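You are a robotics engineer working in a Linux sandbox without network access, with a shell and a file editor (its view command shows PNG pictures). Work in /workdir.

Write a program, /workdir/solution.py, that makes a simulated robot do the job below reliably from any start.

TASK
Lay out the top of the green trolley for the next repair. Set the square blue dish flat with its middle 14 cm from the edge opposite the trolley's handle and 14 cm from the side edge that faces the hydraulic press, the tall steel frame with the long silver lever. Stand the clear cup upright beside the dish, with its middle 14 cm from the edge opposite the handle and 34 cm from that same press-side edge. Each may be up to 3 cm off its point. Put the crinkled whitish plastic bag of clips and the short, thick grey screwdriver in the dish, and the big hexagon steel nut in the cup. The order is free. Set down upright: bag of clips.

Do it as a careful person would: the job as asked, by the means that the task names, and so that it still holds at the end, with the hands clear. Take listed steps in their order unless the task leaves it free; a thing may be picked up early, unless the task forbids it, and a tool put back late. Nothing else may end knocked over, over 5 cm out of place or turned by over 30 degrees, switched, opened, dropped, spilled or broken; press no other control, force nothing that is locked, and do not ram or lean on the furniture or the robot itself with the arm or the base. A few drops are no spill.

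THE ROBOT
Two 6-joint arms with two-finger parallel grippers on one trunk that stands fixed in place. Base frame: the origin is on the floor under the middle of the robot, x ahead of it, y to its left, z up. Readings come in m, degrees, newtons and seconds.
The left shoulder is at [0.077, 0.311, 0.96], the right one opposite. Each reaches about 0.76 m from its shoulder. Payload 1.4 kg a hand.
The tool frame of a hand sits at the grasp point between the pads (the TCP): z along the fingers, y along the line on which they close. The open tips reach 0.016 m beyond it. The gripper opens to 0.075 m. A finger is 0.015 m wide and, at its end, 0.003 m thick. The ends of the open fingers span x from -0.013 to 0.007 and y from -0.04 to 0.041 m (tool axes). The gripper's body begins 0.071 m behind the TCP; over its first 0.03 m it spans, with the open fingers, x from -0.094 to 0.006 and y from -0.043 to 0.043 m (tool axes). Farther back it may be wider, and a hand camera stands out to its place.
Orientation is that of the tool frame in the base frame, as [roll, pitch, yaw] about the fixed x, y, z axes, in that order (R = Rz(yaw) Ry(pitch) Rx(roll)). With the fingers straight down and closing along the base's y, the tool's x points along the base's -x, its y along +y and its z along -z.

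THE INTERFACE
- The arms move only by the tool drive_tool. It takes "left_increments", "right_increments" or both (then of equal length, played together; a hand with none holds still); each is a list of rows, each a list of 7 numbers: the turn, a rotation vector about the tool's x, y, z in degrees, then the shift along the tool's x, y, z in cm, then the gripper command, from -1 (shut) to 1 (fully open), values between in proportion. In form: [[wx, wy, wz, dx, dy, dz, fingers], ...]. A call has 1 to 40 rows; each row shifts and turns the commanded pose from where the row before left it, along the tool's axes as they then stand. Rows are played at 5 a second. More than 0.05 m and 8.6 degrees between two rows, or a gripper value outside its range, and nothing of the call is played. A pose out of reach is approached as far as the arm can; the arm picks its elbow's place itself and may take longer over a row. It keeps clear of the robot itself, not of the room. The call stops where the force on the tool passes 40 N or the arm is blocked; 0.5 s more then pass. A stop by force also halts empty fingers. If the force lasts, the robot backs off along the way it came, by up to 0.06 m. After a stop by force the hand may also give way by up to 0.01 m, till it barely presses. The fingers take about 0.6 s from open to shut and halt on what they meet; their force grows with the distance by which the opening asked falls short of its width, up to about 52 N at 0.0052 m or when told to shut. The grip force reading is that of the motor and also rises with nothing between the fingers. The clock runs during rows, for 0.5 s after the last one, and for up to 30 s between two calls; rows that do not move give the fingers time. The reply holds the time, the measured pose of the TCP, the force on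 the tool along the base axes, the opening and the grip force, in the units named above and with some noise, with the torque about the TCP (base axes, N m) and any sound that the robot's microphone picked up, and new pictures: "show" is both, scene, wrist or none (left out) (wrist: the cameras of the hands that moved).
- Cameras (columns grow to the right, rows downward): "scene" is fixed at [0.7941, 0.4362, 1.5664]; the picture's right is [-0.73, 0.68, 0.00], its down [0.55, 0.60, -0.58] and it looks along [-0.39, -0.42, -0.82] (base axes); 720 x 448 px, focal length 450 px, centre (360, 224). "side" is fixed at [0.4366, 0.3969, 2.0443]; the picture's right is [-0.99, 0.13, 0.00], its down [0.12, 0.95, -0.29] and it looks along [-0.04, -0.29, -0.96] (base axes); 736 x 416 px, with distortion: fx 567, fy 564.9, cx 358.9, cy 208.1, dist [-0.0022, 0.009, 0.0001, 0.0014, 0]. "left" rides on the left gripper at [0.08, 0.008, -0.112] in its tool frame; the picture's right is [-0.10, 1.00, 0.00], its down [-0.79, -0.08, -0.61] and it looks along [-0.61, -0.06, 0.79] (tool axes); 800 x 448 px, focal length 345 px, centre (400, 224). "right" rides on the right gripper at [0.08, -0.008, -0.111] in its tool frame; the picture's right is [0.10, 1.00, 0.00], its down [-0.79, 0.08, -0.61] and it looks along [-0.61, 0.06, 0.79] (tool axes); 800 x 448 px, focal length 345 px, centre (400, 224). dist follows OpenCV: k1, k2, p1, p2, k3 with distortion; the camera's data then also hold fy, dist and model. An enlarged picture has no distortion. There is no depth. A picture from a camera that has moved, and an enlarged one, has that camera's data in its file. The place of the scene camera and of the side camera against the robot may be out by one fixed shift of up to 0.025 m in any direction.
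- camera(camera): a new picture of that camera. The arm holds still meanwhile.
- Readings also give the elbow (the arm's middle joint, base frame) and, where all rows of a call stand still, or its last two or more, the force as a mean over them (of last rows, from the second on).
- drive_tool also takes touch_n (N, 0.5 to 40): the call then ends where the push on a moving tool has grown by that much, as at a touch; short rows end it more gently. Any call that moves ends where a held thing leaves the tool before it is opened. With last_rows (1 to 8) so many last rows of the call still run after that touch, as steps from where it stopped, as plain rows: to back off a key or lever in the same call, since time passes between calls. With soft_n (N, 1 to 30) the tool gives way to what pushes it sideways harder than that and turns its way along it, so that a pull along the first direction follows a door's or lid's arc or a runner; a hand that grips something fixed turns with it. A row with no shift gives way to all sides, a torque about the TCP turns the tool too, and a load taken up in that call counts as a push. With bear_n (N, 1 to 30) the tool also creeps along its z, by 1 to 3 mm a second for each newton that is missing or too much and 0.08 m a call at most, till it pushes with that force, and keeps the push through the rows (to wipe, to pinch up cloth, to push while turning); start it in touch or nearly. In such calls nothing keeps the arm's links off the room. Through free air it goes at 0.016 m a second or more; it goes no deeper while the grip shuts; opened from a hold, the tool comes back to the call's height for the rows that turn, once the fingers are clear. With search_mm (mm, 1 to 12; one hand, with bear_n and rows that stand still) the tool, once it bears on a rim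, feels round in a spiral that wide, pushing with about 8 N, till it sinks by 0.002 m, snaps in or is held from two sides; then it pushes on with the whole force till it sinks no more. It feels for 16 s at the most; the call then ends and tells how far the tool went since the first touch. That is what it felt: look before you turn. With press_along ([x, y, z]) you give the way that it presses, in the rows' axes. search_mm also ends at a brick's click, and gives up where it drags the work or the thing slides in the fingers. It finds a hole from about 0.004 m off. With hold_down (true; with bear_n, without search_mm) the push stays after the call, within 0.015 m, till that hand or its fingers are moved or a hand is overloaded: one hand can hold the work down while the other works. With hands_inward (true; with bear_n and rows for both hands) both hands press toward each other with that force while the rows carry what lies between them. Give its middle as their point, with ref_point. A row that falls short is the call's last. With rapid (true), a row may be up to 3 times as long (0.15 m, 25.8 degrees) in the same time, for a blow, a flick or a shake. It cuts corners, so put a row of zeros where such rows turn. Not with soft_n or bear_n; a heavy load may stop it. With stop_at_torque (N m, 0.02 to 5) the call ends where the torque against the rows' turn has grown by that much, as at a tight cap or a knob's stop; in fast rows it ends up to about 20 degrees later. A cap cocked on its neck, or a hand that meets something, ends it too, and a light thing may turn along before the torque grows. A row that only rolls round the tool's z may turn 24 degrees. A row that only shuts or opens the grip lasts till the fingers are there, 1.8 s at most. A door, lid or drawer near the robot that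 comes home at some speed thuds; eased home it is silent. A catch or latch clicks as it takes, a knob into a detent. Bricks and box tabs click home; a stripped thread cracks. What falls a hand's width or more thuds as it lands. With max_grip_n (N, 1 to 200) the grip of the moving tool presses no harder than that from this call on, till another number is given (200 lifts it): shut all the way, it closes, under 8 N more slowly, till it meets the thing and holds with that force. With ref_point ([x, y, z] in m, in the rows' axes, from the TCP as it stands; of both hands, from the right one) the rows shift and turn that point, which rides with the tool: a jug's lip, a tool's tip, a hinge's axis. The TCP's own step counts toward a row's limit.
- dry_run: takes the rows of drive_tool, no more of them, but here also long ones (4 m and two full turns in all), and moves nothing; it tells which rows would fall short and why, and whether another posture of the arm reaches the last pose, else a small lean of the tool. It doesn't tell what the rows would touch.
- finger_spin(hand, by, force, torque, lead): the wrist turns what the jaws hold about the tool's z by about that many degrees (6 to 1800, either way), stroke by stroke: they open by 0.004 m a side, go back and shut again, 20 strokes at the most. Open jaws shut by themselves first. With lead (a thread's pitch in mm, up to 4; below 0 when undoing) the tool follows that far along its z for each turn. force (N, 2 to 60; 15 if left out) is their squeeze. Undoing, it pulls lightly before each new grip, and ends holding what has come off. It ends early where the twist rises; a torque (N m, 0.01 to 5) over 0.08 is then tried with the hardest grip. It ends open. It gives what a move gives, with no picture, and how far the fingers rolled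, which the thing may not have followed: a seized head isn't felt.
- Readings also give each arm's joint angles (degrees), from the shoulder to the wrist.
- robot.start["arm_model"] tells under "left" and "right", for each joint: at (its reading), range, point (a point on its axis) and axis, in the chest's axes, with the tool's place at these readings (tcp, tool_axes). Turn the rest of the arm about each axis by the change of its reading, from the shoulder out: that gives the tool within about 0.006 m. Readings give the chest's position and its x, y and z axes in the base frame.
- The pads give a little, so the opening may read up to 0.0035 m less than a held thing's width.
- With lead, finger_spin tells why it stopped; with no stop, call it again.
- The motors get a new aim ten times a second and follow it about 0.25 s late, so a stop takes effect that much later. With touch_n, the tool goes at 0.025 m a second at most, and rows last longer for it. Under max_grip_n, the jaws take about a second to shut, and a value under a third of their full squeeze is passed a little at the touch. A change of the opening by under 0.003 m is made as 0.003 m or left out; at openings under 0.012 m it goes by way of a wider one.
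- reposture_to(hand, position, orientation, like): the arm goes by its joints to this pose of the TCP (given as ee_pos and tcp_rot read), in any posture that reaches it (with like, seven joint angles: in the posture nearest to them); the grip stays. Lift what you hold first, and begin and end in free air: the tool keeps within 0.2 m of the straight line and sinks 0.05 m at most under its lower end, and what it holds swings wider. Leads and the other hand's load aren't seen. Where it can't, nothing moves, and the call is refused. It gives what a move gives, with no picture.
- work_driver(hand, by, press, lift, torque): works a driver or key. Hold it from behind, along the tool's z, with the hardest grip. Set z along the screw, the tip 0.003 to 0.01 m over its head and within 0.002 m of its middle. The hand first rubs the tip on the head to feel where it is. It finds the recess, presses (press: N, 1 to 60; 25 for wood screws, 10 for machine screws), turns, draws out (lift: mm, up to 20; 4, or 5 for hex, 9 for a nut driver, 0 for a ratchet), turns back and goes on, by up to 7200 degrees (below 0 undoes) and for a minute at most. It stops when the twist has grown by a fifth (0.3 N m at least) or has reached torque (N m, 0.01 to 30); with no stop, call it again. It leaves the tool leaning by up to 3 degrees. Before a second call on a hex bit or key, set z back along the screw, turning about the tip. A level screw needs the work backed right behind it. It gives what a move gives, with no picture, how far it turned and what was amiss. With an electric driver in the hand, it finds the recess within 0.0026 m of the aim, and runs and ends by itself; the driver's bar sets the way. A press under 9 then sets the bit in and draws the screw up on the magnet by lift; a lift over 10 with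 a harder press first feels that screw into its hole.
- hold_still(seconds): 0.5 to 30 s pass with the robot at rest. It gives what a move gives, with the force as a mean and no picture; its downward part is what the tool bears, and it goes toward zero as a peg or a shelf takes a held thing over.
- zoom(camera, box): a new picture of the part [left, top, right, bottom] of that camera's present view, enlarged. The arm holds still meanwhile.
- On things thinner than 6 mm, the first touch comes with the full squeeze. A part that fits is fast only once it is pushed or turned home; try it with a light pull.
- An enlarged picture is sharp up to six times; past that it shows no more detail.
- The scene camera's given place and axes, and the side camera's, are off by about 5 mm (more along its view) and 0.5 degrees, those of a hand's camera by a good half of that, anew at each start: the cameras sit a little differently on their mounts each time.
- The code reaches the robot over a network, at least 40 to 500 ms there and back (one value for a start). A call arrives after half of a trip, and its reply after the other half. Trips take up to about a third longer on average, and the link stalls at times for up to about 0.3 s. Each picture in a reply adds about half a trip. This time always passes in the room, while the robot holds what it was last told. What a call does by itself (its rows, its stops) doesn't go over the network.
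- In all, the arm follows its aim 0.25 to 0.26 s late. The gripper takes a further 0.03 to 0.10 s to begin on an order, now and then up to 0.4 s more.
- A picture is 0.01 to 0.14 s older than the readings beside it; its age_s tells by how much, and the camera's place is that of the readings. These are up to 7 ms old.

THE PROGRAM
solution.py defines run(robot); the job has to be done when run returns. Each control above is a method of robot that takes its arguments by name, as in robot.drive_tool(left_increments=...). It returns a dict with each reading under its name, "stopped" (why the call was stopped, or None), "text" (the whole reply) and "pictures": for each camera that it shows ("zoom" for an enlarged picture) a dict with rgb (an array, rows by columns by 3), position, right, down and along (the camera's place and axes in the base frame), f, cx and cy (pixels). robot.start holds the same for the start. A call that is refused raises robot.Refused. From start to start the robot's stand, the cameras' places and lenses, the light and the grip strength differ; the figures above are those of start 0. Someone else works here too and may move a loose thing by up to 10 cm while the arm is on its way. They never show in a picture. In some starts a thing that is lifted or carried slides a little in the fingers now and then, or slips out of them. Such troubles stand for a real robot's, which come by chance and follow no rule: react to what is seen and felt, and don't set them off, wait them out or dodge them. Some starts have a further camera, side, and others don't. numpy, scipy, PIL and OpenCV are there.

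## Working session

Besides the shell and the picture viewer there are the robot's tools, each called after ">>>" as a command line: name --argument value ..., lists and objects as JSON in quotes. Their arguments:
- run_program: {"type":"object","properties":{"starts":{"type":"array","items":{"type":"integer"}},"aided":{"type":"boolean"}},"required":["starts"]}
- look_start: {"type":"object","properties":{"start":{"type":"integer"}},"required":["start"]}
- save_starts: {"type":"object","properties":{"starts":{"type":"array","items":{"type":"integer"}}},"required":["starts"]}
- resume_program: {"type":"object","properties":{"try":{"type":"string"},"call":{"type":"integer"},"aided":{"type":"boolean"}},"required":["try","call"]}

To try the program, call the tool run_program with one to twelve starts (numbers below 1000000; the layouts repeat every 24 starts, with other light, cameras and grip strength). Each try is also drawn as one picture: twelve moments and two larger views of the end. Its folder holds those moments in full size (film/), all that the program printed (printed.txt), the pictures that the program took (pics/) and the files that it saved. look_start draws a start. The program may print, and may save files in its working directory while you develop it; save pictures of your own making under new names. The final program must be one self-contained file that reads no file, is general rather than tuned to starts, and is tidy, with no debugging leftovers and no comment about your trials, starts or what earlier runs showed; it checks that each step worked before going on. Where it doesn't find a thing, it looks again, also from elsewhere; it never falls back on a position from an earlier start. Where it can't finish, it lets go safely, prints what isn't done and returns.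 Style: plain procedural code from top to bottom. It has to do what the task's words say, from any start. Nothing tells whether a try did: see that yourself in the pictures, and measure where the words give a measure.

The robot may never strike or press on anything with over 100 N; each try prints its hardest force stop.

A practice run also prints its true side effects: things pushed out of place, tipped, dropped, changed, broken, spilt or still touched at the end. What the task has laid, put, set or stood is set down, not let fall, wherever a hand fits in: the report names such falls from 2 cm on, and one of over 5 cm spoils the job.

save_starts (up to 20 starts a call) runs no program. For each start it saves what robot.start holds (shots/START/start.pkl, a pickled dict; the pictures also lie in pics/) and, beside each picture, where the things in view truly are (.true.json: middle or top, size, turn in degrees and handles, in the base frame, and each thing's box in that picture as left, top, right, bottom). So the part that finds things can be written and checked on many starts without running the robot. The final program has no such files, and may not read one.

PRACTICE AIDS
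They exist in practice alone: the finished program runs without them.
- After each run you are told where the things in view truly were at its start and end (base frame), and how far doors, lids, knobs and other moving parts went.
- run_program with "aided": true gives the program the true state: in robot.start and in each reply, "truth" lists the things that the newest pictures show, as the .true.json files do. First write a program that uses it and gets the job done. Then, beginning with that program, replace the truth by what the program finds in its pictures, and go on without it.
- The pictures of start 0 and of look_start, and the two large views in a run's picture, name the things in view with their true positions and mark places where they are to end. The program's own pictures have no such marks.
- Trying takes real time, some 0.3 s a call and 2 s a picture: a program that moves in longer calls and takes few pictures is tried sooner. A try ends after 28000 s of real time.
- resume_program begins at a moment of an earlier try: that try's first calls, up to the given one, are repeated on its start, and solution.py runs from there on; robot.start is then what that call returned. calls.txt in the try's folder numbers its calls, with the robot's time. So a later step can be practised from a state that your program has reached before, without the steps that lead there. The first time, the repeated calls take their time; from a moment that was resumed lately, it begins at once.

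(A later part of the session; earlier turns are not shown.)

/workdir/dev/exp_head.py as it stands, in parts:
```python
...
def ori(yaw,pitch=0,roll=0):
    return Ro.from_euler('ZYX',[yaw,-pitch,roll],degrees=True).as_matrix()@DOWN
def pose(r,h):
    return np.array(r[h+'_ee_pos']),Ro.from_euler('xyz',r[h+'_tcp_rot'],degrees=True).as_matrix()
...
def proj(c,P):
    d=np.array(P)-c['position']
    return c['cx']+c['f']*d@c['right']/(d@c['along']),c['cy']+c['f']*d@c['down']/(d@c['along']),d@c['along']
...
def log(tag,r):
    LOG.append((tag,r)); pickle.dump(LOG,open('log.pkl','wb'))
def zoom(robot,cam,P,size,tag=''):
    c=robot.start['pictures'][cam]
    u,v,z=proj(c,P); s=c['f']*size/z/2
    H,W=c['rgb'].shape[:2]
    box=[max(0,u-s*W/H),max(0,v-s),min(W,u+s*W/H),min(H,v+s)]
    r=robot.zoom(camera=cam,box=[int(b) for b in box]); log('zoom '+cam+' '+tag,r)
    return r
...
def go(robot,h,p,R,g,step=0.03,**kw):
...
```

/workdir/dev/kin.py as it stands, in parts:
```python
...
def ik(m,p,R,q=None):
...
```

View /workdir/dev/t.png

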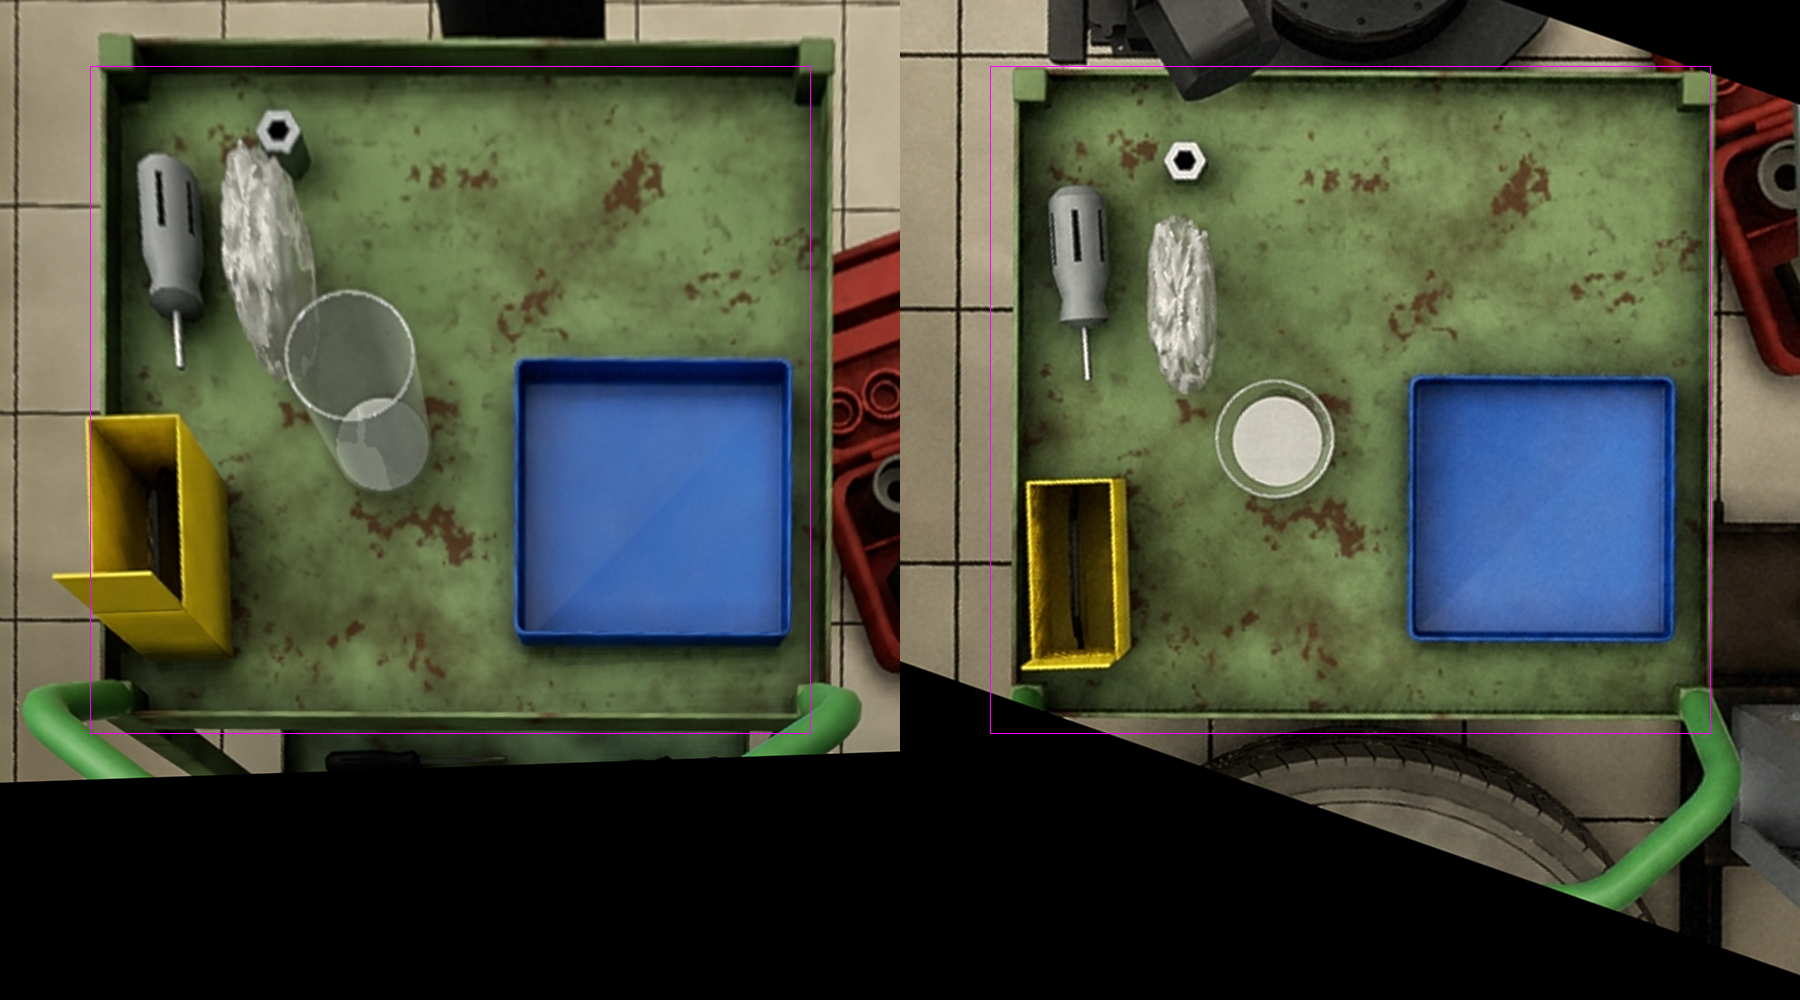

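```bash
cd /workdir; cat > dev/col.py <<'E'
import pickle,cv2,numpy as np,sys,json
sys.path.insert(0,'dev')
from exp_head import proj
np.set_printoptions(precision=2,suppress=True,linewidth=220)
def truth(i):
    T={}
    for t in json.load(open(f'shots/{i}/pics/000_side.true.json'))['things']+json.load(open(f'shots/{i}/pics/000_scene.true.json'))['things']:
        T.setdefault(t['name'],t)
    return T
rows=[]
for i in range(40):
    s=pickle.load(open(f'shots/{i}/start.pkl','rb')); T=truth(i); c0=np.array(T['tool trolley top tray']['top'])
    for cam in ('scene','side','right'):
        c=s['pictures'][cam]; im=cv2.GaussianBlur(c['rgb'].astype(np.float32),(0,0),1)+4
        def col(P,r=4):
            u,v,_=proj(c,P); u=int(u);v=int(v)
            x=im[max(v-r,0):v+r+1,max(u-r,0):u+r+1].reshape(-1,3)
            if not len(x): return [np.nan]*3
            return [np.median(np.log(x[:,1]/x[:,0])),np.median(np.log(x[:,1]/x[:,2])),np.median(x[:,1])]
        rows.append([i,('scene','side','right').index(cam)]+col(c0+[-0.12,0.05,0],25)+col(T['bag of clips']['centre'])+col(c0+[0.085,0.135,0],10))
rows=np.array(rows)
for k in range(3):
    r=rows[rows[:,1]==k][:,2:]
    print(k); print(np.nanpercentile(r,[0,10,50,90,100],axis=0))
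    d=r[:,0:2]-r[:,3:5]; print('floor-bag',np.nanpercentile(d,[0,10,50,90,100],axis=0).T)
E
python3 dev/col.py; python3 - <<'E'
import sys,pickle,re; sys.path.insert(0,'/workdir/dev')
from kin import *
from exp_head import pose
np.set_printoptions(precision=2,suppress=True,linewidth=200)
L=pickle.load(open('/workdir/runs/004_start4/log.pkl','rb')); M=L[0][1]['arm_model']
cm=[([0.40,-0.15,1.0],(0,20)),([0.35,-0.1,0.98],(0,0)),([0.40,-0.15,0.92],(0,0)),([0.45,-0.15,0.90],(0,10)),([0.5,-0.15,0.89],(0,25)),([0.55,-0.1,0.89],(20,30)),([0.45,0.0,0.88],(45,20)),([0.42,0.05,0.80],(45,25)),([0.42,0.05,0.76],(45,25)),([0.42,0.05,0.9],(45,25)),([0.33,-0.2,0.98],(0,0)),([0.35,0.25,0.98],(0,0)),([0.40,0.12,0.92],(0,0)),([0.45,0.12,0.85],(-45,10)),([0.5,0.12,0.80],(-60,10)),([0.45,0.12,0.76],(-90,10)),([0.45,0.12,0.9],(-60,10))]
prev=None
for (t,r),(p,o) in zip(L[-len(cm):],cm):
    h=t.split()[1]; qm=np.array(r[h+'_joint angles'])[J]
    qc=ik(M[h],np.array(p),ori(*o),qm)[0]; qr=ik(M[h],*pose(r,h),qm)[0]
    print(h,'lag',qc-qr,'move',(qc-prev).round(0) if prev is not None else '', 'read-ik',qm-qr); prev=qc
E
```

```text
0
[[  0.04   0.26 112.31  -0.05  -0.04 112.9    0.34  -0.65 101.78]
 [  0.06   0.31 127.36  -0.02  -0.   137.68   0.47  -0.6  107.46]
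 [  0.13   0.39 153.09   0.02   0.04 176.93   0.6   -0.48 134.96]
 [  0.17   0.46 170.02   0.08   0.12 210.32   0.77  -0.37 167.27]
 [  0.2    0.47 231.6    0.1    0.19 257.05   0.89  -0.23 205.4 ]]
floor-bag [[0.05 0.07 0.09 0.13 0.14]
 [0.22 0.26 0.33 0.4  0.44]]
1
[[  0.06   0.26 121.44  -0.04  -0.02 121.77   0.42  -0.64  99.34]
 [  0.09   0.34 129.34  -0.02   0.01 134.85   0.47  -0.58 112.33]
 [  0.12   0.39 147.62   0.02   0.04 196.83   0.59  -0.49 130.42]
 [  0.16   0.45 174.28   0.07   0.11 230.18   0.73  -0.37 163.3 ]
 [  0.18   0.49 184.24   0.1    0.13 253.     0.83  -0.33 173.11]]
floor-bag [[0.06 0.08 0.1  0.13 0.13]
 [0.23 0.27 0.35 0.4  0.41]]
2
[[  0.05   0.27 130.89  -0.03  -0.04 158.1   -0.09  -0.59  23.91]
 [  0.08   0.32 139.57  -0.01  -0.   180.73  -0.06  -0.14  27.79]
 [  0.11   0.39 160.92   0.02   0.02 215.18  -0.     0.07  34.1 ]
 [  0.16   0.45 185.69   0.05   0.06 247.03   0.11   0.13  48.49]
 [  0.18   0.47 190.71   0.19   0.32 255.58   0.85   0.19 129.46]]
floor-bag [[-0.06  0.08  0.1   0.12  0.13]
 [-0.03  0.31  0.37  0.41  0.43]]
right lag [-0.2   0.69 -0.49  0.49 -0.15  0.2 ] move  read-ik [-0.01 -0.06 -0.06  0.01 -0.01 -0.09]
right lag [ 0.08  0.33 -0.07 -0.16 -0.41  0.28] move [  6.  13. -13.  18.  -8.   7.] read-ik [-0.03 -0.07  0.08 -0.1  -0.01 -0.04]
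right lag [-0.18  0.43  0.67 -0.56 -0.53 -0.28] move [-10.   6.   5. -11.   0. -10.] read-ik [-0.02  0.04  0.    0.01 -0.03 -0.02]
right lag [-0.17  0.72  0.07 -0.22  0.08 -0.13] move [ -1.   2.   0. -12.   3.  -1.] read-ik [-0.02  0.   -0.08  0.04  0.02 -0.  ]
right lag [-0.24 -0.89  0.29 -0.46  0.   -0.47] move [ -0.  -2.   8. -20.   5.  -2.] read-ik [ 0.04  0.01 -0.08 -0.05  0.04  0.06]
right lag [ 0.05  0.96 -0.96  0.07 -0.47 -0.13] move [  2.  10. -15.  -2.  -7. -16.] read-ik [-0.06  0.04 -0.2   0.12 -0.08 -0.02]
right lag [ 0.09  0.96 -1.16  0.59 -0.15 -0.3 ] move [15.  1. -2. 11. -4. -9.] read-ik [ 0.07 -0.03  0.04 -0.04  0.06  0.01]
right lag [ 0.01  0.61  0.38 -0.69  0.29  0.18] move [  7.   3.  14. -23.   2.   6.] read-ik [-0.03  0.08 -0.08  0.   -0.04 -0.04]
right lag [-0.09  0.61  0.26 -0.66  0.07 -0.08] move [ 0.  4.  2. -6.  0.  0.] read-ik [-0.02  0.02  0.01 -0.03  0.03 -0.  ]
right lag [ 0.09 -0.72 -0.66  0.08  0.11  0.09] move [ -0. -11. -14.  25.  -0.  -0.] read-ik [ 0.05  0.06 -0.05 -0.01 -0.02 -0.04]
right lag [ 0.06 -0.11 -0.08  0.22 -0.22  0.26] move [-26. -27.  21.  32.   0.  18.] read-ik [-0.01  0.06 -0.02 -0.   -0.02 -0.01]
left lag [ 0.05  0.45 -0.73  0.08  0.03  0.15] move [-9.  2. -2.  0. -0. -9.] read-ik [ 0.03 -0.01 -0.   -0.09  0.03 -0.07]
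left lag [ 0.2   0.53 -0.16 -0.51  0.17  0.3 ] move [ 17.  21. -16.  -5.  -0.  17.] read-ik [-0.02 -0.1   0.13 -0.07 -0.02 -0.02]
left lag [ 0.04  0.46  0.83 -0.55 -0.28 -0.59] move [  0.   4.   8. -22.  -3. -44.] read-ik [ 0.01 -0.05  0.03 -0.02  0.06  0.01]
left lag [-0.21  0.96 -1.02  0.57 -0.39 -0.26] move [ -2.  15. -14.   1.  -3. -17.] read-ik [-0.    0.   -0.01  0.08 -0.03 -0.07]
left lag [ 0.29 -0.66 -0.24  0.04 -0.24 -0.17] move [  3.  -6.  22. -12.  -3. -27.] read-ik [-0.01  0.04 -0.08 -0.03  0.01  0.07]
left lag [-0.05 -1.13 -0.15  0.27  0.42  0.15] move [ -1. -10. -15.  22.   3.  29.] read-ik [-0.01 -0.06  0.09 -0.05  0.02 -0.02]
```

```bash
cd /workdir; cat dev/exp_head.py > solution.py; cat >> solution.py <<'E'
def tz(robot,cam,c0):
    c=robot.start['pictures'][cam]; H,W=c['rgb'].shape[:2]
    uv=np.array([proj(c,c0+[a*0.27,b*0.29,z])[:2] for a in(-1,1) for b in (-1,1) for z in (0,0.08)])
    box=[int(x) for x in np.clip(np.r_[uv.min(0),uv.max(0)],0,[W,H,W,H])]
    r=robot.zoom(camera=cam,box=box); log('zoom '+cam,r); print(box,r['text'],r['pictures']['zoom']['rgb'].shape)
def show(r):
    print('    ',[(t['name'][:9],t['centre'],t['yaw']) for t in r['truth'] if 'foot_top_z' in t and 'troll' not in t['name'] and 'pad' not in t['name']])
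def run(robot):
    log('start',robot.start)
    c0=np.array([t for t in robot.start['truth'] if t['name']=='tool trolley top tray'][0]['top'])
    for cam in ('scene','side'):
        if cam in robot.start['pictures']: tz(robot,cam,c0)
    for p,o in (([-0.17,-0.135,0.2],(0,0)),([-0.175,-0.135,0.07],(0,10)),([-0.11,-0.2,0.12],(0,10)),([-0.08,-0.135,0.14],(0,25)),([0.0,-0.1,0.15],(20,30)),([-0.1,0.05,0.15],(45,25)),([-0.1,0.1,0.05],(45,30)),([-0.1,0.05,0.16],(45,25)),([-0.25,-0.25,0.26],(0,0))):
        show(go(robot,'right',c0+p,ori(*o),1,show='wrist'))
    for p,o in (([-0.2,0.2,0.22],(-20,0)),([-0.06,0.13,0.12],(-60,15)),([-0.03,0.13,0.06],(-90,15)),([-0.2,0.13,0.05],(-90,15)),([-0.25,0.25,0.26],(-20,0))):
        show(go(robot,'left',c0+p,ori(*o),1,show='wrist'))
    for cam in ('scene','side'):
        if cam in robot.start['pictures']: tz(robot,cam,c0)
E
```

```text
(no output)
```

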